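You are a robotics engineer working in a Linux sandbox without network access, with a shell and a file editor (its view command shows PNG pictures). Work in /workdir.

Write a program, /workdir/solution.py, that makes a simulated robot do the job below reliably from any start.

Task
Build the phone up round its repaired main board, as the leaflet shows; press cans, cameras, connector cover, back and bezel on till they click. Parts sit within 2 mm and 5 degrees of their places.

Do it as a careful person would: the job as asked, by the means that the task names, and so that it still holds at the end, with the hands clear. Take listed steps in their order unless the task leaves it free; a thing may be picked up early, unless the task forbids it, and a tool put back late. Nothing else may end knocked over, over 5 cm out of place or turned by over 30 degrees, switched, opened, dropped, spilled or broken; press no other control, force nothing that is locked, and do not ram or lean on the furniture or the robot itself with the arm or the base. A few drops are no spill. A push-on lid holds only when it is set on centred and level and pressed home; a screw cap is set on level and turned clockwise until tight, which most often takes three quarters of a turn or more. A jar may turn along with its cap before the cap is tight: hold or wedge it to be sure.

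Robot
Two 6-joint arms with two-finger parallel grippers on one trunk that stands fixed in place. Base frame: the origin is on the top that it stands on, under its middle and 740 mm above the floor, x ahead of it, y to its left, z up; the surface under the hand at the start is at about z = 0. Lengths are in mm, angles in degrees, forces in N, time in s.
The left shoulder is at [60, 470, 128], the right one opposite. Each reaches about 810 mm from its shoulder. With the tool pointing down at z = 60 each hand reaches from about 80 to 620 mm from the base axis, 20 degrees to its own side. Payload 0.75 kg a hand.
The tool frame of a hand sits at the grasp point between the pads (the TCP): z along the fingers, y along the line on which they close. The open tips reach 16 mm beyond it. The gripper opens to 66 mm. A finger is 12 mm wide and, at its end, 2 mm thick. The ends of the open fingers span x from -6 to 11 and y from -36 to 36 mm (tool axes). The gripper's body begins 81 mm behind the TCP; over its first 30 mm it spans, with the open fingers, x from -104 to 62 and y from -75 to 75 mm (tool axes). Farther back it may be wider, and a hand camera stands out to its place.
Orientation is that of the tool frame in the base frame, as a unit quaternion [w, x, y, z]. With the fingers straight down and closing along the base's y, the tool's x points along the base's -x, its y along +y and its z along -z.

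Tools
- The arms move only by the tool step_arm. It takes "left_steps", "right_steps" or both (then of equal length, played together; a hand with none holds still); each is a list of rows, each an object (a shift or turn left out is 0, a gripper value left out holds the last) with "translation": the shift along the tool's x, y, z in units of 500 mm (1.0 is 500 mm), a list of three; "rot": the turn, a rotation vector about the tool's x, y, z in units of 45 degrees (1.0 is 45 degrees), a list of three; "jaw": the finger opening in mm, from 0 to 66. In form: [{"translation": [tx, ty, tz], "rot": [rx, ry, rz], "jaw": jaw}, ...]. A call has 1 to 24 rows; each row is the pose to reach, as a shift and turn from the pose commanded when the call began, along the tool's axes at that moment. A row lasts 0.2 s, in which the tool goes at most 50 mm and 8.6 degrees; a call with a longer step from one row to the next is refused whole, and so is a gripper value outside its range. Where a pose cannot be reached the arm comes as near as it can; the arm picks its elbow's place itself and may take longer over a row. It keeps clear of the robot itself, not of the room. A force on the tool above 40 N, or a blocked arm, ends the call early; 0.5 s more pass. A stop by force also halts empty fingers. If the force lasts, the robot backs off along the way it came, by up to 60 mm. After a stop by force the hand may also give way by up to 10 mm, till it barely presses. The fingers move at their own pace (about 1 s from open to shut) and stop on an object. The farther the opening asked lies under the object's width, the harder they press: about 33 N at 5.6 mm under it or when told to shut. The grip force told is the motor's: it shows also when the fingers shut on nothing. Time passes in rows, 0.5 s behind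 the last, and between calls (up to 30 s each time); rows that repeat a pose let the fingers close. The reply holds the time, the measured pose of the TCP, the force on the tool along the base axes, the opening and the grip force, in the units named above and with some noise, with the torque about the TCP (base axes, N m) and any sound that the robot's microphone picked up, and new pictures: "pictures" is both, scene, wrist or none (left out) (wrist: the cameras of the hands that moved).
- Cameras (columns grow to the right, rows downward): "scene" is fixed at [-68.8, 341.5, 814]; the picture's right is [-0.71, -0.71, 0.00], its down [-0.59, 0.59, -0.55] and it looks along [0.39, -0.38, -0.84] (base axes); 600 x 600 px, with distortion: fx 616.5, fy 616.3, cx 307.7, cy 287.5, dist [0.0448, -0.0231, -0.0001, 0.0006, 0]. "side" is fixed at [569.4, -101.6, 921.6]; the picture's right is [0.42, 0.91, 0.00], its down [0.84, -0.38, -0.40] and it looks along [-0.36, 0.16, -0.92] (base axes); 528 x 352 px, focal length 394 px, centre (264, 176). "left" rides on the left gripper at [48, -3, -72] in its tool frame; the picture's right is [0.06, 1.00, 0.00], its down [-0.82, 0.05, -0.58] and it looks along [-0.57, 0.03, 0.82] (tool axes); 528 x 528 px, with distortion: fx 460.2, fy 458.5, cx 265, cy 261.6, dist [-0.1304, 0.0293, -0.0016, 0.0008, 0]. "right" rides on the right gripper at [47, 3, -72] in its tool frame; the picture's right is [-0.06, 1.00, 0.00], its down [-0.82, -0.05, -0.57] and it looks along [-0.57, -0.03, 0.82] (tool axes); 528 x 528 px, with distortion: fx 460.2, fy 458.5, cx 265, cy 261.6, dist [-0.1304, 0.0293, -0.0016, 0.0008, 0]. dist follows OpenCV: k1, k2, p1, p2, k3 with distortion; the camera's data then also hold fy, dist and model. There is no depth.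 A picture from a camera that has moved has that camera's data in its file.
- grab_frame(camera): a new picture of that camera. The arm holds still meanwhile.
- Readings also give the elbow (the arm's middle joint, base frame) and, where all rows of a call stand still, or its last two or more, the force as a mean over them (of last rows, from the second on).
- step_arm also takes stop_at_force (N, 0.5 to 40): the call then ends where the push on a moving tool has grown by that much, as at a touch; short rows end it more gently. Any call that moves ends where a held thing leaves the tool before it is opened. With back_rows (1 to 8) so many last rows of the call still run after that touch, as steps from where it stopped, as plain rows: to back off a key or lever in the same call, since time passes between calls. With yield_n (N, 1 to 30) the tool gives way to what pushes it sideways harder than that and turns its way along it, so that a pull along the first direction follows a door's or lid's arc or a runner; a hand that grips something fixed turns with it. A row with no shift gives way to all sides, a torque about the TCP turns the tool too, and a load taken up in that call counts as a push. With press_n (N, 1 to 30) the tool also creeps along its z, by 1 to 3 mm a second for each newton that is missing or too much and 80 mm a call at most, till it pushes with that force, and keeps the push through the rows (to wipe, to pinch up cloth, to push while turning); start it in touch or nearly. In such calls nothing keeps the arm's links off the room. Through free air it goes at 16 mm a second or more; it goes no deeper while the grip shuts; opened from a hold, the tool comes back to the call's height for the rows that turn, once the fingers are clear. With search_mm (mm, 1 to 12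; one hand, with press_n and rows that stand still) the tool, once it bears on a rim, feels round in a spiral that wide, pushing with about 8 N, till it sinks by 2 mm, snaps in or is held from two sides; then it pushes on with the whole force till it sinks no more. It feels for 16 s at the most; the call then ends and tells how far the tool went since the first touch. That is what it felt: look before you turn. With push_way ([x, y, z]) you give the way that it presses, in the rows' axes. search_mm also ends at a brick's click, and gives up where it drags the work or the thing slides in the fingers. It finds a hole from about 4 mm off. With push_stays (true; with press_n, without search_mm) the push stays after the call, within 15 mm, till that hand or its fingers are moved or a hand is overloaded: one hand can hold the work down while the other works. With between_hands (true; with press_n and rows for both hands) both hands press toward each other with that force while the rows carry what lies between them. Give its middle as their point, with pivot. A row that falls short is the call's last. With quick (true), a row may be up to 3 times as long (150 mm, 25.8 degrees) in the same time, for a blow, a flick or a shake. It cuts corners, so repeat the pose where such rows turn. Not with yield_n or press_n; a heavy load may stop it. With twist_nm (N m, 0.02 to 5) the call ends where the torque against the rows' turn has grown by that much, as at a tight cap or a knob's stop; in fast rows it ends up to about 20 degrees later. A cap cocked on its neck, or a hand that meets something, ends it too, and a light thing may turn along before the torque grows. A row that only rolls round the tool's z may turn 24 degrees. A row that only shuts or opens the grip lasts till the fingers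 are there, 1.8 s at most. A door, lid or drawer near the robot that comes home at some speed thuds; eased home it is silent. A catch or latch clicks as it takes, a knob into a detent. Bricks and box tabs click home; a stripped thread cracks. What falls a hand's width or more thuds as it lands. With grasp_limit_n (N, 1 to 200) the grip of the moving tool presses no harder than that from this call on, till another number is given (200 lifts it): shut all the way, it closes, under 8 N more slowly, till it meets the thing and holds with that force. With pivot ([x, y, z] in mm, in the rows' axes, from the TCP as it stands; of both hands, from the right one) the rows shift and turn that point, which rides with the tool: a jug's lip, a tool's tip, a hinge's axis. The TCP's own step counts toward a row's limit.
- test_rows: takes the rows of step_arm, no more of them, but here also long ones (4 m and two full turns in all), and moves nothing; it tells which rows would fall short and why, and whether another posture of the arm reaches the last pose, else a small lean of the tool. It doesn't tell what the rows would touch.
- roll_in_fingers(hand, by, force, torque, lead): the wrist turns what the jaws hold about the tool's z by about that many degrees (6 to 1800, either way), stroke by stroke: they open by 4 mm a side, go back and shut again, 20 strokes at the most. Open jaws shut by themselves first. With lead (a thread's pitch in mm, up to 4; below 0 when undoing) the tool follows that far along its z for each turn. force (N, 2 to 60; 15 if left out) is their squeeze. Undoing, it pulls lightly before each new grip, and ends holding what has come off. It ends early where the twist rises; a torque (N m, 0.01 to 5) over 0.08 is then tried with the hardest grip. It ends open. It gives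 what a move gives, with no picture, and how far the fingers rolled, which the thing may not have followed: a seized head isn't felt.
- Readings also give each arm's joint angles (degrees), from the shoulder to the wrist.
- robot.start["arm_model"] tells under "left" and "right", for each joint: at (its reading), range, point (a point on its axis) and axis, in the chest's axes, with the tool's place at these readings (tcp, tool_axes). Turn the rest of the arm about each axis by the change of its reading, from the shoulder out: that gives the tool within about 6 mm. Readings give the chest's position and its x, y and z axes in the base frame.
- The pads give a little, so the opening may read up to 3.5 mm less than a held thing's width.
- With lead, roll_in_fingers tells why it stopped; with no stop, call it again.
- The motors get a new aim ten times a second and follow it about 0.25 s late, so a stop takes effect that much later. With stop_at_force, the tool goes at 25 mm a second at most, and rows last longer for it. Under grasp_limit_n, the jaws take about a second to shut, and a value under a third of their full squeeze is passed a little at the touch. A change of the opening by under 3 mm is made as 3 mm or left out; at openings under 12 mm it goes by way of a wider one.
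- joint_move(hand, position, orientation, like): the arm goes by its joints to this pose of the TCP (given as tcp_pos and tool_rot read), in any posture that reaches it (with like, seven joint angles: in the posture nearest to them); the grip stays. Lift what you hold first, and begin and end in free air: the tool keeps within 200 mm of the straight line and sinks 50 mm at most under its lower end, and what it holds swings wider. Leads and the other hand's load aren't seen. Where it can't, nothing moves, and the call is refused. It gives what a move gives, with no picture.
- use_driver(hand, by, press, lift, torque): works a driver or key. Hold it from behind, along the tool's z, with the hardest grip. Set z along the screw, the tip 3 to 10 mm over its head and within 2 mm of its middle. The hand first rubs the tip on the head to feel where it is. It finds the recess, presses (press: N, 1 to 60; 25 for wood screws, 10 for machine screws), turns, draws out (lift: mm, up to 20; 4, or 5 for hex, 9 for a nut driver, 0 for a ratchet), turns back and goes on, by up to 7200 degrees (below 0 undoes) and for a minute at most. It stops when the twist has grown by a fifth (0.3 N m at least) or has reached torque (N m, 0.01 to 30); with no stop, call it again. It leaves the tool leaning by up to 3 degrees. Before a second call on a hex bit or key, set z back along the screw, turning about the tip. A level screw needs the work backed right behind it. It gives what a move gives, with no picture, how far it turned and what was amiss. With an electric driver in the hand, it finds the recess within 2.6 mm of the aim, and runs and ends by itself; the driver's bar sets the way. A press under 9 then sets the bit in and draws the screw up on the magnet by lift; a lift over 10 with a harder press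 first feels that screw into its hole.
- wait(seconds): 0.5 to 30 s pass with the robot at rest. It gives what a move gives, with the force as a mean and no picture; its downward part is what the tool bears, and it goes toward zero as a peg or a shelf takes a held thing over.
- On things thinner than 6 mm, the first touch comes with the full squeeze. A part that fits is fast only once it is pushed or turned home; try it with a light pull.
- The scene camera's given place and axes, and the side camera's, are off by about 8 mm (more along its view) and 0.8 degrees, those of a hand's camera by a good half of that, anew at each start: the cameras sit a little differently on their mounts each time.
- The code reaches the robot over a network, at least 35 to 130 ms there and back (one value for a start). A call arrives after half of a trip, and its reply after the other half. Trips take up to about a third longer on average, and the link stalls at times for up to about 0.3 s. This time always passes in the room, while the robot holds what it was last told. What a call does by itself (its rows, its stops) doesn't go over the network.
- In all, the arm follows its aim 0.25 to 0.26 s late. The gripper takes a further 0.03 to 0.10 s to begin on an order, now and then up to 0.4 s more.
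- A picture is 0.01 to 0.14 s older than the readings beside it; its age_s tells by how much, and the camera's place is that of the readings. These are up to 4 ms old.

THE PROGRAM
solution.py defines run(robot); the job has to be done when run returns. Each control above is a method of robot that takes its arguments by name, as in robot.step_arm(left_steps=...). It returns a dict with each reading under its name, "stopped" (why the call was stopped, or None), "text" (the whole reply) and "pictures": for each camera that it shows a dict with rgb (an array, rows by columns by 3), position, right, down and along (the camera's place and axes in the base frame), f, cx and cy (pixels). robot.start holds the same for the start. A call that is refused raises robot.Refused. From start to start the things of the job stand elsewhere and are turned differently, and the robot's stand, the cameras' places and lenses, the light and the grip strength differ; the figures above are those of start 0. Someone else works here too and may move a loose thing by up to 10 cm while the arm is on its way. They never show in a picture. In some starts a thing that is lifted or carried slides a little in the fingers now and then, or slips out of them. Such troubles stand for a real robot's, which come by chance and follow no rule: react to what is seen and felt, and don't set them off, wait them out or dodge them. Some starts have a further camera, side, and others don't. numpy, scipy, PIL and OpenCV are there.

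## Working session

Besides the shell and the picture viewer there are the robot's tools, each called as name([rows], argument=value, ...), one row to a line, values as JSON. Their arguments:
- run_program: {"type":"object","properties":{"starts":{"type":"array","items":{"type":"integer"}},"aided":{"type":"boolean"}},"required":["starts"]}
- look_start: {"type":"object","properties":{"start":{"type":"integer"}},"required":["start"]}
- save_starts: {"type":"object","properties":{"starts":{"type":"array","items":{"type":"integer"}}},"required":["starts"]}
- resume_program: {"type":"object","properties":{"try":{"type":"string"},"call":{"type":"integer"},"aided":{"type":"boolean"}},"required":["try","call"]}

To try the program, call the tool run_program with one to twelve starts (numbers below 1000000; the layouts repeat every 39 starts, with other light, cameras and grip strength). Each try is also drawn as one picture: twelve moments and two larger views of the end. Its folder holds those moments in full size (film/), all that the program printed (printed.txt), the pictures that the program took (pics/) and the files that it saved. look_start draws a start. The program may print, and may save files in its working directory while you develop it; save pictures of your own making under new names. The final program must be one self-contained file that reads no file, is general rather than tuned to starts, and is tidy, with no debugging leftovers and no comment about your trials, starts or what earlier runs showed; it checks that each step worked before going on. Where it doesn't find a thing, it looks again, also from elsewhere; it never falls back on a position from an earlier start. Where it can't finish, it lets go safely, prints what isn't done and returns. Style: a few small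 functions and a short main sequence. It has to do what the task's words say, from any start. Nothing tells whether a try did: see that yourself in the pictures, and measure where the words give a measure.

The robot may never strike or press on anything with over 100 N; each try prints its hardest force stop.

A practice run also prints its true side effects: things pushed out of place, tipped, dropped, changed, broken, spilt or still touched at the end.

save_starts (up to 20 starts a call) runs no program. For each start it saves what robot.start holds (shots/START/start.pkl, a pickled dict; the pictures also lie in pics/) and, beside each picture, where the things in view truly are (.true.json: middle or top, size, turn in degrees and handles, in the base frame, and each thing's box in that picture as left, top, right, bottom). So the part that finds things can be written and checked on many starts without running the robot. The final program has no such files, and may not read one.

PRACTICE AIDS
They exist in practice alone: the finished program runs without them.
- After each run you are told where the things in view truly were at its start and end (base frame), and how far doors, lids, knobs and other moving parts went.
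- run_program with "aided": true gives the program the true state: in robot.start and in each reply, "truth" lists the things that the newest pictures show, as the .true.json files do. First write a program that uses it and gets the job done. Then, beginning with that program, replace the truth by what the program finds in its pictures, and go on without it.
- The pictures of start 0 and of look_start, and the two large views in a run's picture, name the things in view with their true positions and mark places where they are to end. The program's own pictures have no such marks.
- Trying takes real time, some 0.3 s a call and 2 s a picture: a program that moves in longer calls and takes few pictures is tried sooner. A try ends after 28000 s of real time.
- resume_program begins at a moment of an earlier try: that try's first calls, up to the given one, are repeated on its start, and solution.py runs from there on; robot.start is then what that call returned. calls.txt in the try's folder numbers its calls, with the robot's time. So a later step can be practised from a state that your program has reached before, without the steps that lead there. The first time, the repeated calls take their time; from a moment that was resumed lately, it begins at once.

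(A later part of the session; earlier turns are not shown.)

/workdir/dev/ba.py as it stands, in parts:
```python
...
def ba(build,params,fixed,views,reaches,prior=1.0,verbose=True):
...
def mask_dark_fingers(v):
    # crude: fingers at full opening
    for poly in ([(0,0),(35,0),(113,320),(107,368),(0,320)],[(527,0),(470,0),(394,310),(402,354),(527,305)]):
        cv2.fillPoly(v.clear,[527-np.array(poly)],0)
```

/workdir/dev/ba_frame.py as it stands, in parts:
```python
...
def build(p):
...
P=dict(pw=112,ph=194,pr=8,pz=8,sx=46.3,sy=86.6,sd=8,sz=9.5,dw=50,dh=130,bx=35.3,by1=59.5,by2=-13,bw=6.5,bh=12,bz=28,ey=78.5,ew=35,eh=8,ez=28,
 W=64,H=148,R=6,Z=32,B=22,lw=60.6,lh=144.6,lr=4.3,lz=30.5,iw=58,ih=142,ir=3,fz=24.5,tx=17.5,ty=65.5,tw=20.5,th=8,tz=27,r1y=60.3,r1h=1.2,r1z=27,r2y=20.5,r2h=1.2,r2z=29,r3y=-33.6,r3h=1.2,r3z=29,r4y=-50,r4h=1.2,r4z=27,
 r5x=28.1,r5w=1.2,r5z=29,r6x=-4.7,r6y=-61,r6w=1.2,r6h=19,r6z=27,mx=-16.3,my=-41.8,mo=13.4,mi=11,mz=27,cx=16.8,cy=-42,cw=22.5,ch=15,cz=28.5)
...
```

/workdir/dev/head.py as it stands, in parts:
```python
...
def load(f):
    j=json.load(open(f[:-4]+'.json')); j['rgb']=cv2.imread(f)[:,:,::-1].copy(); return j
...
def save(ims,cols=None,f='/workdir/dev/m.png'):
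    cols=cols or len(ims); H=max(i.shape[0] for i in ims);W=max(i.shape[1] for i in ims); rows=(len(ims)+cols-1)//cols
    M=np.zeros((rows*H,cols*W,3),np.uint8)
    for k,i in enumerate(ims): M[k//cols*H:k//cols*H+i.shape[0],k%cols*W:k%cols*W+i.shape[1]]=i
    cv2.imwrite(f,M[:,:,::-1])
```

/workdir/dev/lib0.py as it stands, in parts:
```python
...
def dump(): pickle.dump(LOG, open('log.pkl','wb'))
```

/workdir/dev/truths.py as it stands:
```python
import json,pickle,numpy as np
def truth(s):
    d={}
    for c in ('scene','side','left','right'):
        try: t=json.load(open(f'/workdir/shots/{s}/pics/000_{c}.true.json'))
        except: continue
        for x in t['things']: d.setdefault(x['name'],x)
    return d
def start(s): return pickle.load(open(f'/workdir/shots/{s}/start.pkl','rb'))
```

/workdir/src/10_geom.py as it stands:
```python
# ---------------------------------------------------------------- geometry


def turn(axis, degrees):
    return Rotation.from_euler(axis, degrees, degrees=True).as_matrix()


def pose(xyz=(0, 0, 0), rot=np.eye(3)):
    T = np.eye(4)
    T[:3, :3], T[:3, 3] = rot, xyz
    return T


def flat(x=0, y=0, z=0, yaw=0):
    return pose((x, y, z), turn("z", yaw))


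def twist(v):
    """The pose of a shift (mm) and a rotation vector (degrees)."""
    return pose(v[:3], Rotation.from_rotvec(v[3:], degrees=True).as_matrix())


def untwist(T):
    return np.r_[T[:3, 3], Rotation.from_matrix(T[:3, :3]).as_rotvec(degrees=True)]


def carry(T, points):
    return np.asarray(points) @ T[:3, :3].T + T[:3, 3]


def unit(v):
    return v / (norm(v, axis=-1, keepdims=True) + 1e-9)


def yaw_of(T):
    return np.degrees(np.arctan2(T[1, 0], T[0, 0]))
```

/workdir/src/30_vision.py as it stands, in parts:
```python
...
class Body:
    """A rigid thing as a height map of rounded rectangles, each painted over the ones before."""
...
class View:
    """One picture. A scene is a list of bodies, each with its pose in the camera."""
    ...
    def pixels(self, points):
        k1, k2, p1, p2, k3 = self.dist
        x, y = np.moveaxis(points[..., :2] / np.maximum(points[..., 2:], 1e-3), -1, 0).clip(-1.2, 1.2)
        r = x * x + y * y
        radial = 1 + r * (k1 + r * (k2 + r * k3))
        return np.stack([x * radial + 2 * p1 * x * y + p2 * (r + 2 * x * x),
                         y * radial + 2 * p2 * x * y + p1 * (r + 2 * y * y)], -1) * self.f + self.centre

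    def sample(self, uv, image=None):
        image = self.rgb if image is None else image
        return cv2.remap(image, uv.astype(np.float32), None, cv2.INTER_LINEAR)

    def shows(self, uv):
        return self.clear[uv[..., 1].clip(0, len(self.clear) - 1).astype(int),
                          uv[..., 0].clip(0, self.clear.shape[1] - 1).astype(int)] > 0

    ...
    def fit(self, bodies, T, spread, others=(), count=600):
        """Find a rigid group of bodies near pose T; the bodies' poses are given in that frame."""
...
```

run_program(starts=[1,5,10,18], aided=true)

```text
start 1: the program ran to its end; ended at 117 s after 64 calls; force stops 0; side effects: none; picture: runs/011_start1/film.png
truly, at the start (base frame, mm): repaired main board middle [245.0, 223.0, 16.0], turned -103.0 degrees; phone earpiece middle [344.0, 116.0, 15.0], turned -103.0 degrees; coin motor middle [227.0, 145.0, 15.0], turned -103.0 degrees; loudspeaker box middle [416.0, 190.0, 16.0], turned -103.0 degrees; small charging board middle [401.0, 121.0, 15.0], turned -103.0 degrees; flat phone battery middle [242.0, -165.0, 15.0], turned -102.0 degrees; charging coil plate middle [320.0, -182.0, 13.0], turned -102.0 degrees; sim card carrier middle [406.0, -188.0, 15.0], turned -102.0 degrees; large shield can middle [310.0, 218.0, 14.0], turned -103.0 degrees; small shield can middle [300.0, 174.0, 14.0], turned -103.0 degrees; connector cover middle [290.0, 128.0, 14.0], turned -103.0 degrees; large camera middle [364.0, 206.0, 15.0], turned -103.0 degrees; small camera middle [354.0, 163.0, 15.0], turned -103.0 degrees; teal phone back middle [271.0, -269.0, 14.0], turned -102.0 degrees; camera bezel middle [396.0, -259.0, 14.0], turned -102.0 degrees; open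 phone frame middle [308.0, 0.0, 27.0], turned -90.0 degrees
truly, at the end (base frame, mm): repaired main board middle [245.0, 223.0, 16.0], turned -103.0 degrees; phone earpiece middle [344.0, 116.0, 15.0], turned -103.0 degrees; coin motor middle [227.0, 145.0, 15.0], turned -103.0 degrees; loudspeaker box middle [416.0, 190.0, 16.0], turned -103.0 degrees; small charging board middle [401.0, 121.0, 15.0], turned -103.0 degrees; flat phone battery middle [242.0, -165.0, 15.0], turned -102.0 degrees; charging coil plate middle [320.0, -182.0, 13.0], turned -102.0 degrees; sim card carrier middle [406.0, -188.0, 15.0], turned -102.0 degrees; large shield can middle [310.0, 218.0, 14.0], turned -103.0 degrees; small shield can middle [300.0, 174.0, 14.0], turned -103.0 degrees; connector cover middle [290.0, 128.0, 14.0], turned -103.0 degrees; large camera middle [364.0, 206.0, 15.0], turned -103.0 degrees; small camera middle [354.0, 163.0, 15.0], turned -103.0 degrees; teal phone back middle [271.0, -269.0, 14.0], turned -102.0 degrees; camera bezel middle [396.0, -259.0, 14.0], turned -102.0 degrees; small parts board middle [320.0, 170.0, 7.0], turned -103.0 degrees

start 5: the program ran to its end; ended at 120 s after 65 calls; force stops 1, the hardest at 40 N; side effects: none; picture: runs/011_start5/film.png
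truly, at the start (base frame, mm): repaired main board middle [215.0, 150.0, 16.0], turned -91.0 degrees; phone earpiece middle [334.0, 66.0, 15.0], turned -91.0 degrees; coin motor middle [214.0, 70.0, 15.0], turned -91.0 degrees; loudspeaker box middle [390.0, 153.0, 16.0], turned -91.0 degrees; small charging board middle [390.0, 83.0, 15.0], turned -91.0 degrees; flat phone battery middle [167.0, -189.0, 15.0], turned -81.0 degrees; charging coil plate middle [246.0, -177.0, 13.0], turned -81.0 degrees; sim card carrier middle [328.0, -151.0, 15.0], turned -81.0 degrees; large shield can middle [280.0, 159.0, 14.0], turned -91.0 degrees; small shield can middle [280.0, 114.0, 14.0], turned -91.0 degrees; connector cover middle [279.0, 66.0, 14.0], turned -91.0 degrees; large camera middle [335.0, 159.0, 15.0], turned -91.0 degrees; small camera middle [335.0, 114.0, 15.0], turned -91.0 degrees; teal phone back middle [232.0, -275.0, 14.0], turned -81.0 degrees; camera bezel middle [345.0, -222.0, 14.0], turned -81.0 degrees; open phone frame middle [308.0, -50.0, 27.0], turned -90.0 degrees
truly, at the end (base frame, mm): repaired main board middle [215.0, 150.0, 16.0], turned -91.0 degrees; coin motor middle [214.0, 70.0, 15.0], turned -91.0 degrees; loudspeaker box middle [390.0, 153.0, 16.0], turned -91.0 degrees; small charging board middle [390.0, 83.0, 15.0], turned -91.0 degrees; flat phone battery middle [167.0, -189.0, 15.0], turned -81.0 degrees; charging coil plate middle [246.0, -177.0, 13.0], turned -81.0 degrees; sim card carrier middle [328.0, -151.0, 15.0], turned -81.0 degrees; large shield can middle [280.0, 159.0, 14.0], turned -91.0 degrees; small shield can middle [280.0, 114.0, 14.0], turned -91.0 degrees; large camera middle [335.0, 159.0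, 15.0], turned -91.0 degrees; teal phone back middle [232.0, -275.0, 14.0], turned -81.0 degrees; camera bezel middle [345.0, -222.0, 14.0], turned -81.0 degrees; small parts board middle [300.0, 114.0, 7.0], turned -91.0 degrees; open phone frame middle [322.0, -14.0, 31.0], turned -66.0 degrees; wide parts board middle [254.0, -226.0, 7.0], turned -81.0 degrees; black spacer middle [293.0, -527.0, 10.0], turned -90.0 degrees
5]
left_elbow: [161.9, 223.9, 278.0]
right_tcp_pos: [218.9, -331.0, 199.7]
right_tool_rot: [0.0, 0.002, 1.0, 0.004]
right_force: [-0.8, -1.0, -2.0]
right_moment: [0.11, -0.17, 0.06]
right_opening: 65.9
right_gripper_force: 0.0
right_joint angles: [40.9, -28.2, 0.0, 122.2, 0.4, 85.6, 41.0]
right_elbow: [-7.0, -528.1, 421.1]
left joints allow a turn about the tool's z of: [210.0, -130.0]
chest position: [0.1, 0.1, 127.9]
chest axes: [[1.0, 0.0, 0.0], [0.0, 1.0, 0.0], [0.0, 0.0, 1.0]]
stops so far: 1, the hardest at 40 N
stopped in row 6 (left hand): the force on the tool passed its limit at 40 N (the readings are from after the stop); the commanded pose is now the measured one
clock: 100.5
left_tcp_pos: [264.0, -78.8, 62.0]
left_tool_rot: [0.004, 0.391, 0.92, 0.021]
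left_force: [-3.2, 11.6, 1.0]
left_moment: [-0.3, -0.08, -0.02]
left_opening: 65.9
left_gripper_force: 0.0
left_joint angles: [70.3, 64.1, 0.0, 15.2, -2.1, 102.2, 23.9]
left_elbow: [160.0, 190.8, 205.9]
left hand out of reach, approached as far as the arm can: row 3 (row 3: the arm is stretched; short by 25.0 mm and 5.0 degrees)
right_tcp_pos: [218.9, -331.1, 199.8]
right_tool_rot: [0.0, 0.002, 1.0, 0.004]
right_force: [-0.8, -0.2, -1.9]
right_moment: [0.12, -0.14, -0.02]
right_opening: 65.9
right_gripper_force: 0.1
right_joint angles: [40.9, -28.2, 0.0, 122.2, 0.4, 85.7, 41.0]
right_elbow: [-7.0, -528.1, 421.1]
left joints allow a turn about the tool's z of: [190.0, -150.0]
chest position: [0.1, 0.1, 127.9]
chest axes: [[1.0, 0.0, 0.0], [0.0, 1.0, 0.0], [0.0, 0.0, 1.0]]
stops so far: 1, the hardest at 40 N
clock: 107.5
left_tcp_pos: [320.2, -90.7, 58.9]
left_tool_rot: [0.003, 0.789, -0.61, 0.075]
left_force: [-5.8, 15.9, -0.3]
left_moment: [-0.16, 0.02, -0.02]
left_opening: 65.9
left_gripper_force: 0.1
left_joint angles: [66.4, 63.7, 0.0, 16.9, -3.8, 91.7, 170.5]
left_elbow: [177.8, 199.3, 207.3]
left hand out of reach, approached as far as the arm can: row 3 (row 3: the arm is stretched; short by 6.0 mm and 2.0 degrees)
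right_tcp_pos: [218.8, -330.7, 200.0]
right_tool_rot: [0.0, 0.002, 1.0, 0.004]
right_force: [0.7, -0.8, -0.3]
right_moment: [0.09, -0.07, 0.03]
right_opening: 65.9
right_gripper_force: 0.0
right_joint angles: [40.9, -28.2, 0.0, 122.2, 0.4, 85.7, 41.0]
right_elbow: [-7.0, -528.1, 421.1]
left joints allow a turn about the tool's z of: [340.0, 0.0]
chest position: [0.1, 0.1, 127.9]
chest axes: [[1.0, 0.0, 0.0], [0.0, 1.0, 0.0], [0.0, 0.0, 1.0]]
stops so far: 1, the hardest at 40 N

start 10: the program ran to its end; ended at 122 s after 64 calls; force stops 0; side effects: none; picture: runs/011_start10/film.png
truly, at the start (base frame, mm): repaired main board middle [238.0, 176.0, 16.0], turned -78.0 degrees; phone earpiece middle [373.0, 120.0, 15.0], turned -78.0 degrees; coin motor middle [255.0, 98.0, 15.0], turned -78.0 degrees; loudspeaker box middle [408.0, 217.0, 16.0], turned -78.0 degrees; small charging board middle [423.0, 149.0, 15.0], turned -78.0 degrees; flat phone battery middle [246.0, -150.0, 15.0], turned -82.0 degrees; charging coil plate middle [325.0, -139.0, 13.0], turned -82.0 degrees; sim card carrier middle [408.0, -116.0, 15.0], turned -82.0 degrees; large shield can middle [300.0, 199.0, 14.0], turned -78.0 degrees; small shield can middle [309.0, 155.0, 14.0], turned -78.0 degrees; connector cover middle [319.0, 108.0, 14.0], turned -78.0 degrees; large camera middle [353.0, 211.0, 15.0], turned -78.0 degrees; small camera middle [363.0, 167.0, 15.0], turned -78.0 degrees; teal phone back middle [308.0, -238.0, 14.0], turned -82.0 degrees; camera bezel middle [422.0, -187.0, 14.0], turned -82.0 degrees; open phone frame middle [358.0, 0.0, 27.0], turned -90.0 degrees
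truly, at the end (base frame, mm): repaired main board middle [238.0, 176.0, 16.0], turned -78.0 degrees; phone earpiece middle [373.0, 120.0, 15.0], turned -78.0 degrees; coin motor middle [255.0, 98.0, 15.0], turned -78.0 degrees; loudspeaker box middle [408.0, 217.0, 16.0], turned -78.0 degrees; small charging board middle [423.0, 149.0, 15.0], turned -78.0 degrees; flat phone battery middle [246.0, -150.0, 15.0], turned -82.0 degrees; charging coil plate middle [325.0, -139.0, 13.0], turned -82.0 degrees; sim card carrier middle [408.0, -116.0, 15.0], turned -82.0 degrees; large shield can middle [300.0, 199.0, 14.0], turned -78.0 degrees; small shield can middle [309.0, 155.0, 14.0], turned -78.0 degrees; connector cover middle [319.0, 108.0, 14.0], turned -78.0 degrees; large camera middle [353.0, 211.0, 15.0], turned -78.0 degrees; small camera middle [363.0, 167.0, 15.0], turned -78.0 degrees; teal phone back middle [308.0, -238.0, 14.0], turned -82.0 degrees; camera bezel middle [422.0, -187.0, 14.0], turned -82.0 degrees; small parts board middle [329.0, 159.0, 7.0], turned -78.0 degrees

start 18: the program ran to its end; ended at 117 s after 65 calls; force stops 0; side effects: none; picture: runs/011_start18/film.png
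truly, at the start (base frame, mm): repaired main board middle [219.0, 218.0, 16.0], turned -96.0 degrees; phone earpiece middle [330.0, 123.0, 15.0], turned -96.0 degrees; coin motor middle [211.0, 139.0, 15.0], turned -96.0 degrees; loudspeaker box middle [394.0, 205.0, 16.0], turned -96.0 degrees; small charging board middle [386.0, 135.0, 15.0], turned -96.0 degrees; flat phone battery middle [181.0, -217.0, 15.0], turned -93.0 degrees; charging coil plate middle [261.0, -222.0, 13.0], turned -93.0 degrees; sim card carrier middle [347.0, -215.0, 15.0], turned -93.0 degrees; large shield can middle [285.0, 221.0, 14.0], turned -96.0 degrees; small shield can middle [280.0, 177.0, 14.0], turned -96.0 degrees; connector cover middle [275.0, 129.0, 14.0], turned -96.0 degrees; large camera middle [340.0, 216.0, 15.0], turned -96.0 degrees; small camera middle [335.0, 171.0, 15.0], turned -96.0 degrees; teal phone back middle [226.0, -315.0, 14.0], turned -93.0 degrees; camera bezel middle [347.0, -287.0, 14.0], turned -93.0 degrees; open phone frame middle [308.0, -50.0, 27.0], turned -90.0 degrees
truly, at the end (base frame, mm): repaired main board middle [219.0, 218.0, 16.0], turned -96.0 degrees; phone earpiece middle [330.0, 123.0, 15.0], turned -96.0 degrees; coin motor middle [211.0, 139.0, 15.0], turned -96.0 degrees; loudspeaker box middle [394.0, 205.0, 16.0], turned -96.0 degrees; small charging board middle [386.0, 135.0, 15.0], turned -96.0 degrees; flat phone battery middle [181.0, -217.0, 15.0], turned -93.0 degrees; charging coil plate middle [261.0, -222.0, 13.0], turned -93.0 degrees; sim card carrier middle [347.0, -215.0, 15.0], turned -93.0 degrees; large shield can middle [285.0, 221.0, 14.0], turned -96.0 degrees; small shield can middle [280.0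, 177.0, 14.0], turned -96.0 degrees; connector cover middle [275.0, 129.0, 14.0], turned -96.0 degrees; large camera middle [340.0, 216.0, 15.0], turned -96.0 degrees; small camera middle [335.0, 171.0, 15.0], turned -96.0 degrees; teal phone back middle [226.0, -315.0, 14.0], turned -93.0 degrees; camera bezel middle [347.0, -287.0, 14.0], turned -93.0 degrees; small parts board middle [300.0, 175.0, 7.0], turned -96.0 degrees
```

```bash
cd /workdir; du -sh runs; df -h . | tail -1; grep -h -A3 "wide parts" shots/*/pics/*.true.json | head -c 600
```

```text
404M	runs
/dev/vda        252G  2.0G   80G   3% /
```

```bash
cd /workdir
cat > dev/data.py <<'E'
sys.path.insert(0,'/workdir/dev')
from truths import truth
def dataset(tag,starts=(1,5,10,18),run='011'):
    for s in starts:
        L=pickle.load(open(f'/workdir/runs/{run}_start{s}/log.pkl','rb')); t=truth(s)
        for i,l in enumerate(L):
            pics=l['r'].get('pictures') or {}
            if l['tag']==tag and l['side'] in pics:
                if s==5 and l['side']=='left' and tag in('frame','jaw'): continue
                if tag=='frame': W=flat(*t['open phone frame']['centre'][:2],0,-90)
                elif tag=='wide': o=t['teal phone back']; W=flat(*o['centre'][:2],0,o['yaw'])@flat(-45,30)
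                else: o=t['repaired main board']; W=flat(*o['centre'][:2],0,o['yaw'])@flat(35,85)
                v=View(pics[l['side']]); v.key=(s,i); v.side=l['side']; v.r={k:x for k,x in l['r'].items() if k!='pictures'}; v.W=W
                if tag!='jaw': mask_dark_fingers(v)
                yield v,inv(v.given)@W
def wide_fit(v,T,bodies,z=20,spread=(7,7,5,3,3,2.5),count=4000):
    # pivot = where the camera looks
    C=inv(T); p=C[:3,3]+C[:3,2]*(z-C[2,3])/C[2,2]; Pv=pose(p)
    T2,sh,_=v.fit([(b,inv(Pv)@P) for b,P in bodies],T@Pv,spread,count=count)
    return T2@inv(Pv),sh,untwist(inv(T@Pv)@T2)
E
cat > dev/t.py <<'E'
__name__='x'
exec(open('dev/ba_frame.py').read()); exec(open('dev/data.py').read())
P.update(pw=112,ph=196,pz=8,bx=36.3,by1=62,by2=-12,bw=7.4,bh=13.6,bz=25,ey=80,ew=36,ez=25,fz=25,r1y=61.8,r2y=20.2,r2z=30.5,r3z=30.5,r5z=30.5,r4y=-50.7,r6x=-5.3,mx=-17.1,my=-42.4,cx=16.4,cy=-42.6,tw=22,tx=18,ty=66.6,th=8.8,sd=7.2,sz=9)
B=[(Body(b,s),T) for b,s,T in build(P)]
out={}
for v,T in dataset('frame'):
    t=time.time(); T2,sh,m=wide_fit(v,T,B,27); print(v.key,v.side[0],round(sh,2),m,round(time.time()-t,1)); out[v.key]=(T2,sh)
pickle.dump((P,out),open('dev/frame_poses.pkl','wb'))
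E
python3 dev/t.py
```

```text
(1, 2) r 0.64 [13.33 10.   -5.99  1.13 -5.39  0.86] 0.3
(1, 3) r 0.3 [17.58 -1.1  -7.08 -3.8  -8.55 -0.18] 0.3
(1, 4) r 0.6 [ 8.43 12.09 -3.22  1.12 -4.65 -0.26] 0.3
(1, 5) r 0.53 [ 8.5   7.91 -8.31  0.07 -4.62  0.79] 0.2
(1, 6) r 0.62 [12.15  9.99 -6.68  1.38 -4.58  0.1 ] 0.3
(1, 7) r 0.66 [11.31 12.7  -0.26  3.79 -4.65 -1.24] 0.3
(1, 8) r 0.61 [10.89  8.51 -7.    0.86 -5.14  0.07] 0.2
(1, 9) r 0.61 [12.06 10.41 -5.18  1.15 -5.23  0.15] 0.3
(1, 10) r 0.64 [  8.58   2.13 -11.27  -0.51  -4.25   2.01] 0.3
(1, 11) r 0.61 [12.07  9.95 -7.63  0.57 -4.26  0.93] 0.3
(1, 12) r 0.62 [12.93 10.35 -6.39  0.83 -4.45  1.02] 0.3
(1, 13) r 0.39 [14.26 -1.19 -1.68 -3.15 -6.57  0.64] 0.3
(1, 49) l 0.65 [ 0.45 -5.5  -5.15 -2.78 -0.4   2.28] 0.3
(1, 50) l 0.6 [ 3.28 -2.87 -1.   -2.94 -1.18  1.92] 0.3
(1, 51) l 0.61 [ 0.18 -6.82 -2.06 -2.75 -1.16  1.44] 0.2
(1, 52) l 0.59 [-0.57 -6.42 -1.82 -2.17 -1.72  1.85] 0.3
(1, 53) l 0.56 [-4.27 -6.   -2.16 -2.82 -0.93  1.97] 0.3
(1, 54) l 0.61 [-2.71 -2.53 -8.28 -2.68  0.02  2.81] 0.3
(1, 55) l 0.64 [ 0.15 -0.52 -5.06 -3.35 -1.26  1.45] 0.2
(1, 56) l 0.58 [ 0.17  2.44 -1.32 -3.34 -1.45  2.18] 0.3
(5, 2) r 0.61 [-0.63 -5.27 -7.64 -1.46  0.87 -2.43] 0.3
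(5, 3) r 0.61 [  1.93  -4.25 -10.54  -1.4    1.13  -2.22] 0.3
(5, 4) r 0.67 [ 0.67 -7.   -6.1  -0.98  0.98 -1.92] 0.3
(5, 5) r 0.62 [ 0.79 -2.04 -7.29 -1.42  0.86 -2.17] 0.3
(5, 6) r 0.58 [-2.08  0.2  -7.68 -1.48  0.78 -2.6 ] 0.3
(5, 7) r 0.53 [-0.29  0.23 -4.65 -0.62  0.02 -2.84] 0.2
(5, 8) r 0.64 [ 2.09 -0.66 -8.   -0.22  0.46 -1.48] 0.2
(5, 9) r 0.52 [ 0.62 -3.64 -7.17 -1.54  0.85 -2.38] 0.3
(5, 10) r 0.67 [-5.23 -5.48 -6.23 -0.6   2.   -2.45] 0.2
(5, 11) r 0.56 [-5.04 -6.28 -8.54 -1.66  1.37 -2.39] 0.3
(5, 12) r 0.55 [ -0.    -7.49 -10.55  -1.22   1.72  -2.04] 0.3
(5, 13) r 0.65 [-0.19 -6.21 -6.02 -1.22  0.8  -2.16] 0.3
(10, 2) r 0.56 [ 4.74  0.64  5.05 -3.02  1.69  2.08] 0.3
(10, 3) r 0.57 [ 7.04  0.2   1.06 -2.58  0.19  1.73] 0.3
(10, 4) r 0.61 [ 6.43 -0.11  1.83 -3.25  0.91  2.04] 0.3
(10, 5) r 0.62 [ 3.58  3.89  2.98 -3.01  1.13  2.21] 0.2
(10, 6) r 0.51 [ 3.21  3.83  1.56 -2.55  0.46  1.13] 0.2
(10, 7) r 0.59 [ 3.03  1.34  1.87 -2.44  0.27  1.53] 0.2
(10, 8) r 0.59 [ 0.93  3.27  2.55 -1.36  1.11  1.57] 0.2
(10, 9) r 0.55 [ 6.72  1.    1.83 -2.69 -0.16  1.39] 0.3
(10, 10) r 0.6 [ 4.22 -2.47  3.43 -1.57  1.26  1.33] 0.2
(10, 11) r 0.58 [ 4.07 -4.47  2.39 -3.28  0.69  1.87] 0.3
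(10, 12) r 0.55 [ 5.68  0.24  6.01 -1.75  2.28  1.88] 0.3
(10, 13) r 0.64 [ 5.06 -0.22  3.86 -2.34  1.71  2.28] 0.3
(10, 49) l 0.54 [ 2.71 -2.17 -1.22 -3.   -4.21  0.13] 0.3
(10, 50) l 0.46 [-3.18 -5.42 -9.18 -4.63 -1.72  0.16] 0.3
(10, 51) l 0.55 [ 1.18  0.04 -4.19 -3.04 -3.16 -0.14] 0.2
(10, 52) l 0.52 [ 1.73  2.74 -2.96 -1.73 -3.18  0.54] 0.2
(10, 53) l 0.51 [ 0.67  3.26 -1.26 -2.27 -3.16  1.27] 0.2
(10, 54) l 0.55 [ 1.24 -3.11 -7.18 -3.13 -2.15 -0.22] 0.3
(10, 55) l 0.56 [  2.23   0.6  -10.28  -3.11  -3.04  -2.32] 0.2
(10, 56) l 0.52 [ 1.64 -0.68 -4.82 -1.02 -2.39  0.04] 0.2
(18, 2) r 0.57 [-5.27  1.83 -2.39  1.12  3.27  3.23] 0.3
(18, 3) r 0.61 [-7.87  1.69 -2.15  0.33  3.03  3.75] 0.3
(18, 4) r 0.6 [-6.17  2.1  -2.38  0.8   3.11  3.54] 0.2
(18, 5) r 0.62 [-11.05  -0.09  -0.77  -0.33   2.52   4.51] 0.2
(18, 6) r 0.61 [-11.93  -4.88  -4.05  -1.57   2.72   4.29] 0.3
(18, 7) r 0.6 [-12.39  -5.31  -2.11  -0.96   2.8    4.09] 0.3
(18, 8) r 0.46 [-12.84  -3.4    0.96   0.78   3.06   3.79] 0.2
(18, 9) r 0.59 [-7.04  1.66 -1.5   0.55  2.71  3.83] 0.3
(18, 10) r 0.59 [-0.12 -2.77 -2.08  0.52  1.72  3.99] 0.2
(18, 11) r 0.5 [-0.69 -4.   -0.45  1.12  2.84  4.18] 0.2
(18, 12) r 0.57 [-1.97 -0.96 -0.46  0.64  2.86  3.78] 0.2
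(18, 13) r 0.61 [-6.57  2.17 -2.77  0.8   3.31  3.58] 0.3
(18, 50) l 0.57 [ 6.68 -4.74 -0.89  1.49 -0.9   2.48] 0.3
(18, 51) l 0.6 [ 7.64 -4.98 -0.18  1.24 -1.04  2.5 ] 0.3
(18, 52) l 0.59 [ 4.67 -1.24  0.39  1.28 -1.84  2.04] 0.2
(18, 53) l 0.57 [ 7.31  0.81  0.34  1.38 -2.11  1.81] 0.3
(18, 54) l 0.45 [ 6.8   0.82 -0.26  0.28 -2.78  2.19] 0.2
(18, 55) l 0.59 [ 6.36 -7.27 -0.85  1.19 -1.94  1.58] 0.3
(18, 56) l 0.56 [12.26 -5.56 -0.91  1.13 -1.25  2.11] 0.2
(18, 57) l 0.51 [11.4  -4.84 -1.    0.69 -1.96  2.26] 0.2
```

```bash
cd /workdir; cat > dev/t.py <<'E'
__name__='x'
exec(open('dev/ba_frame.py').read()); exec(open('dev/data.py').read())
P,out=pickle.load(open('dev/frame_poses.pkl','rb'))
views=[[v,out[v.key][0]] for v,T in dataset('frame') if out[v.key][1]>.5]
P=ba(build,P,('W','H','Z','lw','lh','lr','lz'),views,[(4,1),(3,1),(2.5,1),(2,1),(2,1)],verbose=False)
pickle.dump((P,{v.key:T for v,T in views}),open('dev/frame_poses2.pkl','wb'))
# cross sections: colour consistency over views
def section(pts_fn,a0,a1,z0,z1,along,s=30):
    A,Z=np.meshgrid(np.arange(a0,a1,.1),np.arange(z1,z0,-.1)); acc=[]
    for v,T in views:
        if v.key[0]!=1 and v.key[0]!=18: continue
        ims=[]
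        for t in along:
            uv=v.pixels(carry(T,pts_fn(A,Z,t)))
            if v.shows(uv).all(): ims.append(v.sample(uv))
        if ims:
            m=np.mean(ims,0); g=np.sqrt((cv2.Sobel(m,-1,1,0)**2).sum(2)); acc.append(g/ (g.mean()+1))
    im=np.mean(acc,0); im=cv2.resize((255*im/im.max()).astype(np.uint8),None,fx=s/10,fy=s/10,interpolation=cv2.INTER_CUBIC); im=np.dstack([im]*3)
    for a in range(int(np.ceil(a0)),int(a1)+1):
        for z in range(z0,z1+1): cv2.circle(im,(int((a-a0)*s),int((z1-z)*s)),1,(255,0,0),-1)
        if a%2==0: cv2.putText(im,str(a),(int((a-a0)*s)-8,10),0,.4,(255,255,0),1)
    for z in range(z0,z1+1,2): cv2.putText(im,str(z),(0,int((z1-z)*s)+4),0,.4,(255,255,0),1)
    return im
X=lambda A,Z,t:np.stack([A,0*A+t,Z],-1); Y=lambda A,Z,t:np.stack([0*A+t,A,Z],-1)
save([section(X,-36,-22,21,35,range(28,50,3)),section(X,22,36,21,35,range(28,50,3)),section(X,-36,-22,21,35,range(-2,14,2)),section(Y,-78,-64,21,35,range(2,16,2)),
 section(Y,13,27,21,35,range(-20,20,4)),section(Y,-41,-27,21,35,range(-8,3,2)),section(Y,-57,-43,21,35,range(-3,4,1)),section(Y,56,70,21,35,range(-4,5,1)),
 section(X,-12,2,21,35,range(-66,-54,2)),section(X,-14,0,21,35,range(64,70,1)),section(Y,64,78,21,35,range(-4,5,1)),section(X,22,36,21,35,range(-47,-37,2))],4)
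E
time python3 dev/t.py
```

```text
pw=113.44, ph=198.79, pr=8.31, pz=7.71, sx=46.74, sy=87.41, sd=7.28, sz=9.50, dw=52.10, dh=129.91?, bx=36.79, by1=63.07, by2=-12.14, bw=7.20, bh=13.67, bz=24.57, ey=80.41, ew=36.05, eh=9.38, ez=26.17, R=5.05, B=22.01, iw=58.49, ih=143.60, ir=3.53?, fz=25.04, tx=18.31, ty=67.31?, tw=22.10, th=9.24?, tz=27.27, r1y=63.16, r1h=2.10, r1z=26.04, r2y=21.21, r2h=1.42, r2z=30.30, r3y=-34.25, r3h=1.58, r3z=30.05, r4y=-51.35, r4h=1.62, r4z=27.38, r5x=28.76, r5w=1.40, r5z=30.75, r6x=-5.34, r6y=-61.79?, r6w=1.53, r6h=20.24?, r6z=27.21, mx=-17.31, my=-42.76, mo=14.55, mi=10.63, mz=26.25, cx=16.59, cy=-42.85, cw=22.98, ch=15.51, cz=27.57
real	0m27.285s
user	0m31.397s
sys	0m2.122s
```

View /workdir/dev/m.png

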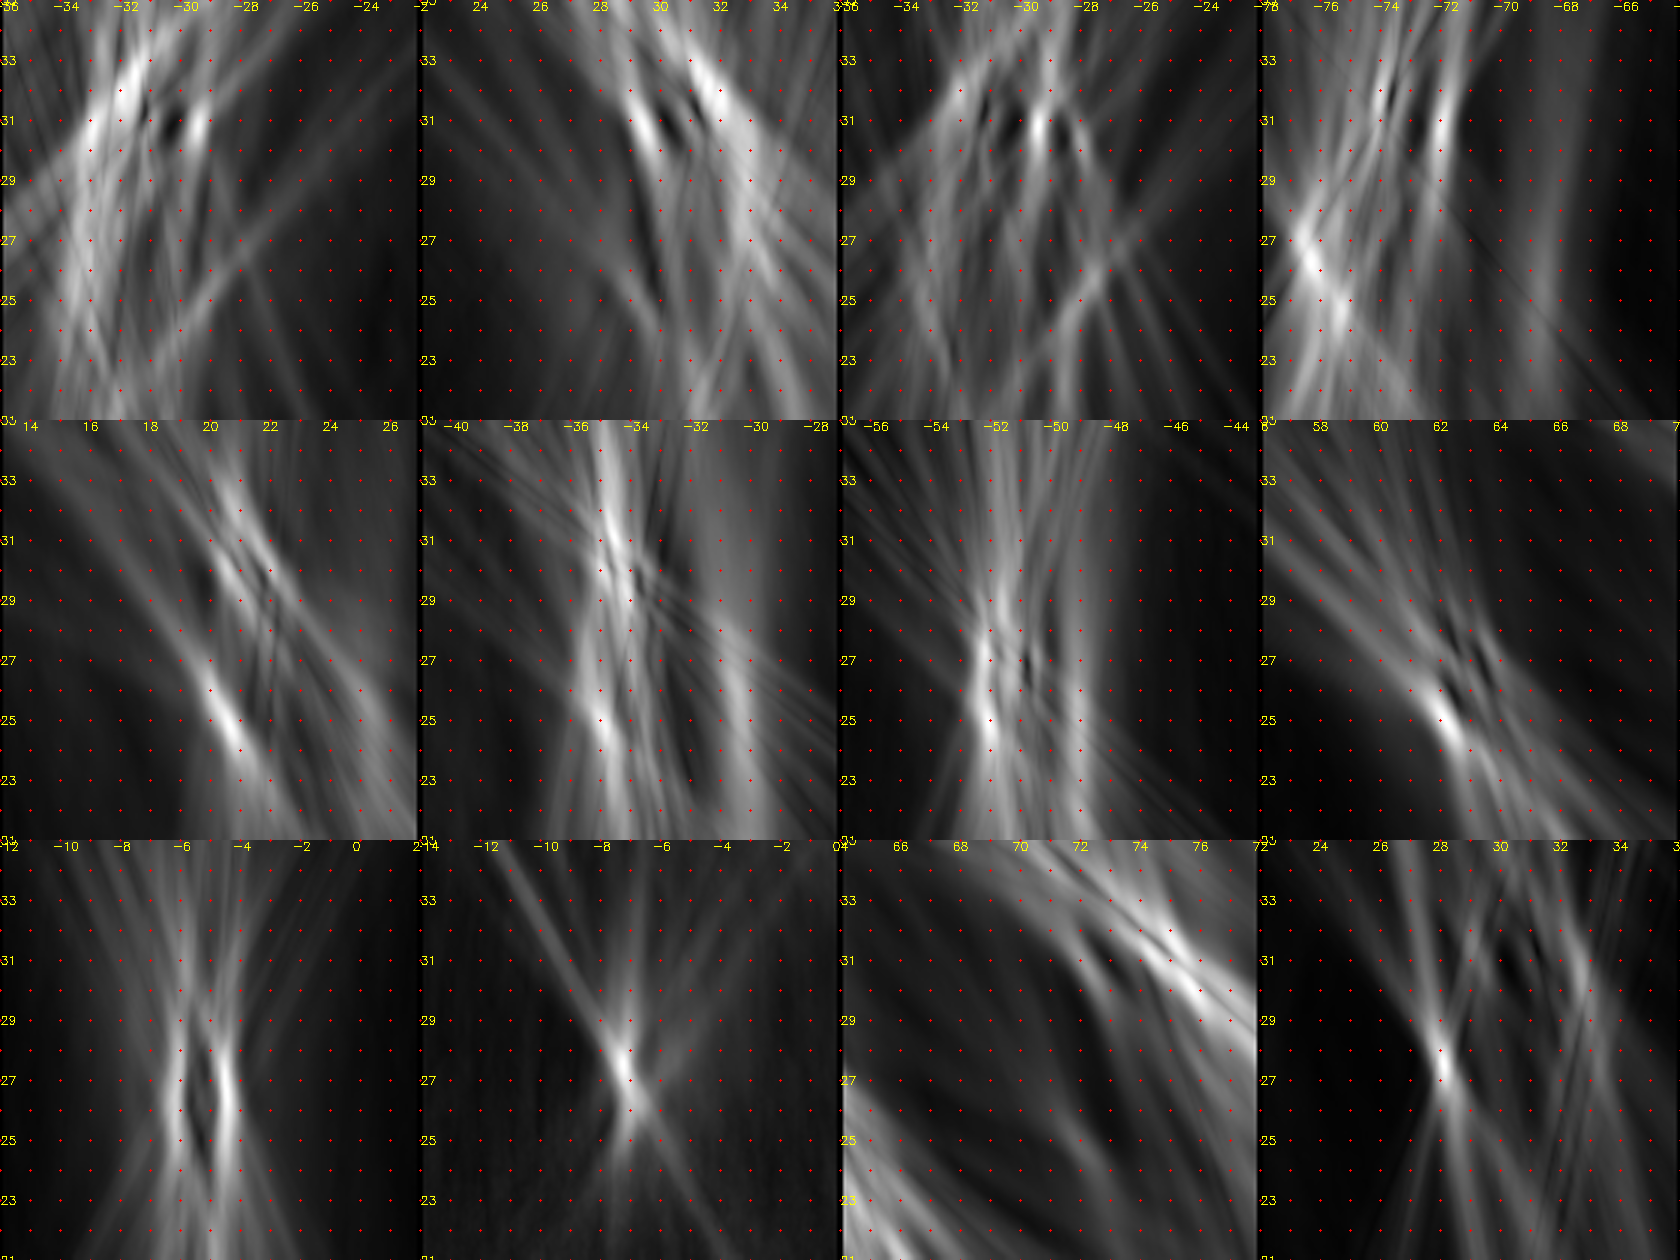

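```bash
cd /workdir; cat > dev/t.py <<'E'
exec(open('dev/head.py').read()); exec(open('dev/ba.py').read()); exec(open('dev/data.py').read())
MAT,PINK=(205,200,185),(185,115,125)
def part(w,h,t,c,r=0.5): return Body(0,[(0,0,w,h,r,t,c)])
S=[(-35,-85,part(57,38,1.2,(35,60,95))),(48,35,part(13,7,3.5,(170,170,170))),(45,-85,part(10,10,3.5,(170,60,60),5)),(-40,90,part(22,19,5,(45,45,45),2)),(30,90,part(32,19,1.2,(50,100,60))),
(-45,-20,part(20,22,2,(170,170,165))),(0,-20,part(12,14,2,(170,170,165))),(48,-20,part(20,7,2,(215,130,40))),(-45,35,part(12,12,4,(60,60,60))),(0,35,part(10,10,3.5,(80,70,40)))]
small=[(Body(0,[(0,0,170,250,6,5,MAT)]),np.eye(4))]+[(b,flat(x,y,13)) for x,y,b in S]
Wd=[(45,-30,part(60,144,1.2,(50,140,145),4)),(-50,-80,part(54,52,4,(235,232,225))),(-50,0,Body(0,[(0,0,54,52,1,1,(45,45,45)),(0,0,44,44,22,1,(205,130,55)),(0,0,20,20,10,1,(45,45,45))])),(-62,85,part(25,15,2,(140,140,130))),(10,90,part(17,33,2,(35,35,35),2))]
wide=[(b,flat(x,y,13)) for x,y,b in Wd]
out={}
for tag,B in (('small',small),('wide',wide)):
  for v,T in dataset(tag):
    T2,sh,m=wide_fit(v,T,B,13); out[v.key]=(T2,sh,v,tag,m)
  print(tag,[(k,round(o[1],2)) for k,o in out.items() if o[3]==tag and k[0] in (1,18)])
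def orth(v,T,x0,x1,y0,y1,z,s,grid):
    X,Y=np.meshgrid(np.arange(x0,x1,1/s),np.arange(y1,y0,-1/s)); uv=v.pixels(carry(T,np.stack([X,Y,0*X+z],-1)))
    return v.sample(uv),v.shows(uv)
def avg(tag,x0,x1,y0,y1,z,s,grid=10,starts=(1,18),thr=.45):
    A=0;Wt=1e-6
    for k,(T,sh,v,tg,m) in out.items():
        if tg==tag and sh>thr and k[0] in starts:
            im,ok=orth(v,T,x0,x1,y0,y1,z,s,grid); A=A+im*ok[...,None]; Wt=Wt+ok[...,None]
    o=np.clip(255*(A/Wt/255.)**0.7,0,255).astype(np.uint8)
    for x in range(int(np.ceil(x0/grid))*grid,int(x1)+1,grid):
        cv2.putText(o,str(x),(int((x-x0)*s)-8,12),0,0.4,(255,0,0),1)
        for y in range(int(np.ceil(y0/grid))*grid,int(y1)+1,grid): cv2.drawMarker(o,(int(round((x-x0)*s)),int(round((y1-y)*s))),(255,0,0),0,3)
    for y in range(int(np.ceil(y0/grid))*grid,int(y1)+1,grid): cv2.putText(o,str(y),(0,int((y1-y)*s)+4),0,0.4,(255,0,0),1)
    return o
pickle.dump({k:(o[0],o[1],o[3]) for k,o in out.items()},open('dev/mat_poses.pkl','wb'))
save([avg('small',-90,90,-130,130,13,4.5),avg('wide',-100,100,-130,130,13,4.5)])
E
time python3 dev/t.py
```

```text
small [((1, 29), np.float64(0.71)), ((1, 30), np.float64(0.68)), ((1, 31), np.float64(0.58)), ((1, 32), np.float64(0.68)), ((1, 33), np.float64(0.74)), ((1, 34), np.float64(0.68)), ((1, 35), np.float64(0.74)), ((1, 36), np.float64(0.41)), ((1, 37), np.float64(0.75)), ((1, 38), np.float64(0.76)), ((1, 39), np.float64(0.58)), ((1, 40), np.float64(0.54)), ((1, 41), np.float64(0.48)), ((1, 42), np.float64(0.58)), ((1, 43), np.float64(0.69)), ((1, 44), np.float64(0.55)), ((1, 45), np.float64(0.78)), ((1, 46), np.float64(0.6)), ((1, 47), np.float64(0.7)), ((18, 29), np.float64(0.53)), ((18, 30), np.float64(0.77)), ((18, 31), np.float64(0.5)), ((18, 32), np.float64(0.58)), ((18, 33),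 np.float64(0.5)), ((18, 34), np.float64(0.55)), ((18, 35), np.float64(0.58)), ((18, 36), np.float64(0.52)), ((18, 37), np.float64(0.63)), ((18, 38), np.float64(0.68)), ((18, 39), np.float64(0.63)), ((18, 40), np.float64(0.6)), ((18, 41), np.float64(0.46)), ((18, 42), np.float64(0.53)), ((18, 43), np.float64(0.66)), ((18, 44), np.float64(0.73)), ((18, 45), np.float64(0.6)), ((18, 46), np.float64(0.78)), ((18, 47), np.float64(0.47)), ((18, 48), np.float64(0.48))]
wide [((1, 15), np.float64(0.53)), ((1, 16), np.float64(0.79)), ((1, 17), np.float64(0.74)), ((1, 18), np.float64(0.77)), ((1, 19), np.float64(0.86)), ((1, 20), np.float64(0.86)), ((1, 21), np.float64(0.83)), ((1, 22), np.float64(0.88)), ((1, 23), np.float64(0.7)), ((1, 24), np.float64(0.35)), ((1, 25), np.float64(0.4)), ((1, 26), np.float64(0.64)), ((1, 27), np.float64(0.88)), ((18, 15), np.float64(0.45)), ((18, 16), np.float64(0.79)), ((18, 17), np.float64(0.28)), ((18, 18), np.float64(0.8)), ((18, 19), np.float64(0.84)), ((18, 20), np.float64(0.45)), ((18, 21), np.float64(0.8)), ((18, 22), np.float64(0.83)), ((18, 23), np.float64(0.43)), ((18, 24), np.float64(0.5)), ((18, 25), np.float64(0.4)), ((18, 26), np.float64(0.7)), ((18, 27), np.float64(0.83))]
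real	0m30.658s
user	0m30.957s
sys	0m1.776s
```

View /workdir/dev/m.png

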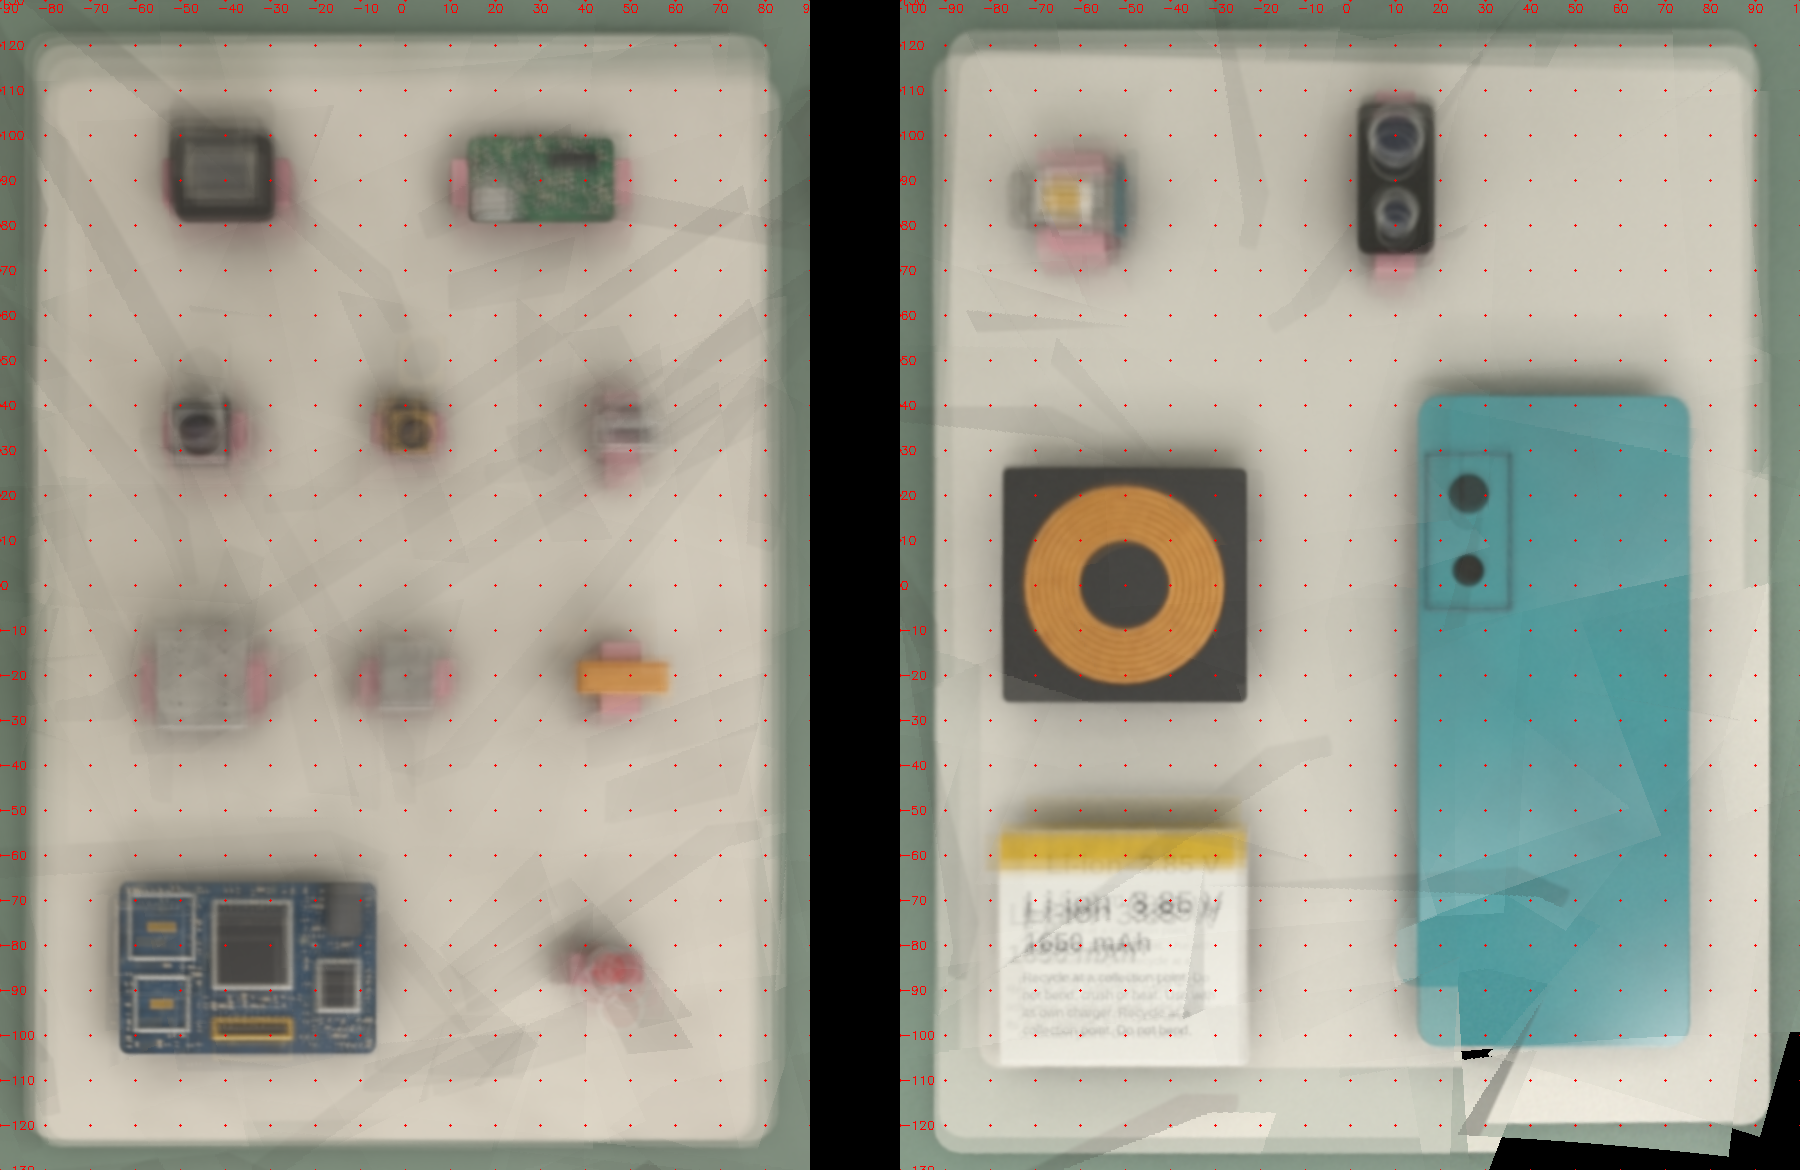

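```bash
cd /workdir; cat > dev/t.py <<'E'
exec(open('dev/head.py').read()); exec(open('dev/ba.py').read()); exec(open('dev/data.py').read())
poses=pickle.load(open('dev/mat_poses.pkl','rb'))
items=[('small',-50,-80,17),('small',-20,-85,20),('small',48,35,14),('small',45,-85,12),('small',-40,90,18),('small',30,90,22),('small',-45,-20,18),('small',0,-20,13),('small',48,-20,14),('small',-45,35,12),('small',0,35,12),('wide',-62,85,17),('wide',10,90,21),('wide',26,12,22)]
V={t:[v for v,T in dataset(t,(1,18))] for t in('small','wide')}
ims=[]
for tag,x,y,h in items:
    for side in (0,1):
        best=None
        for v in V[tag]:
            T,sh,_=poses[v.key]
            if sh<.52: continue
            C=inv(T); d=np.array([x,y,14])-C[:3,3]; uv=v.pixels(carry(T,[[x+a*h*.7,y+b*h*.7,14] for a in(-1,1) for b in(-1,1)]))
            if not v.shows(uv).all() or (abs(C[0,0])>.7)==side: continue
            c=norm(d)+(30 if v.key[0]!=1 else 0)
            if best is None or c<best[0]: best=(c,v,T,norm(d))
        if best is None: ims.append(np.zeros((10,10,3),np.uint8)); continue
        c,v,T,d=best; uv=v.pixels(carry(T,[[x,y,14]]))[0]; r=h*460/d
        L=pickle.load(open(f'runs/011_start{v.key[0]}/log.pkl','rb')); raw=L[v.key[1]]['r']['pictures'][v.side]['rgb']
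        X,Y=np.meshgrid(np.linspace(r,-r,260),np.linspace(r,-r,260)); im=cv2.remap(raw,np.float32(uv[0]+X),np.float32(uv[1]+Y),cv2.INTER_LANCZOS4)
        ims.append(np.clip(255*(im/255.)**.8,0,255).astype(np.uint8))
save(ims,7-1)
E
time python3 dev/t.py
```

```text
real	0m1.261s
user	0m1.048s
sys	0m0.413s
```

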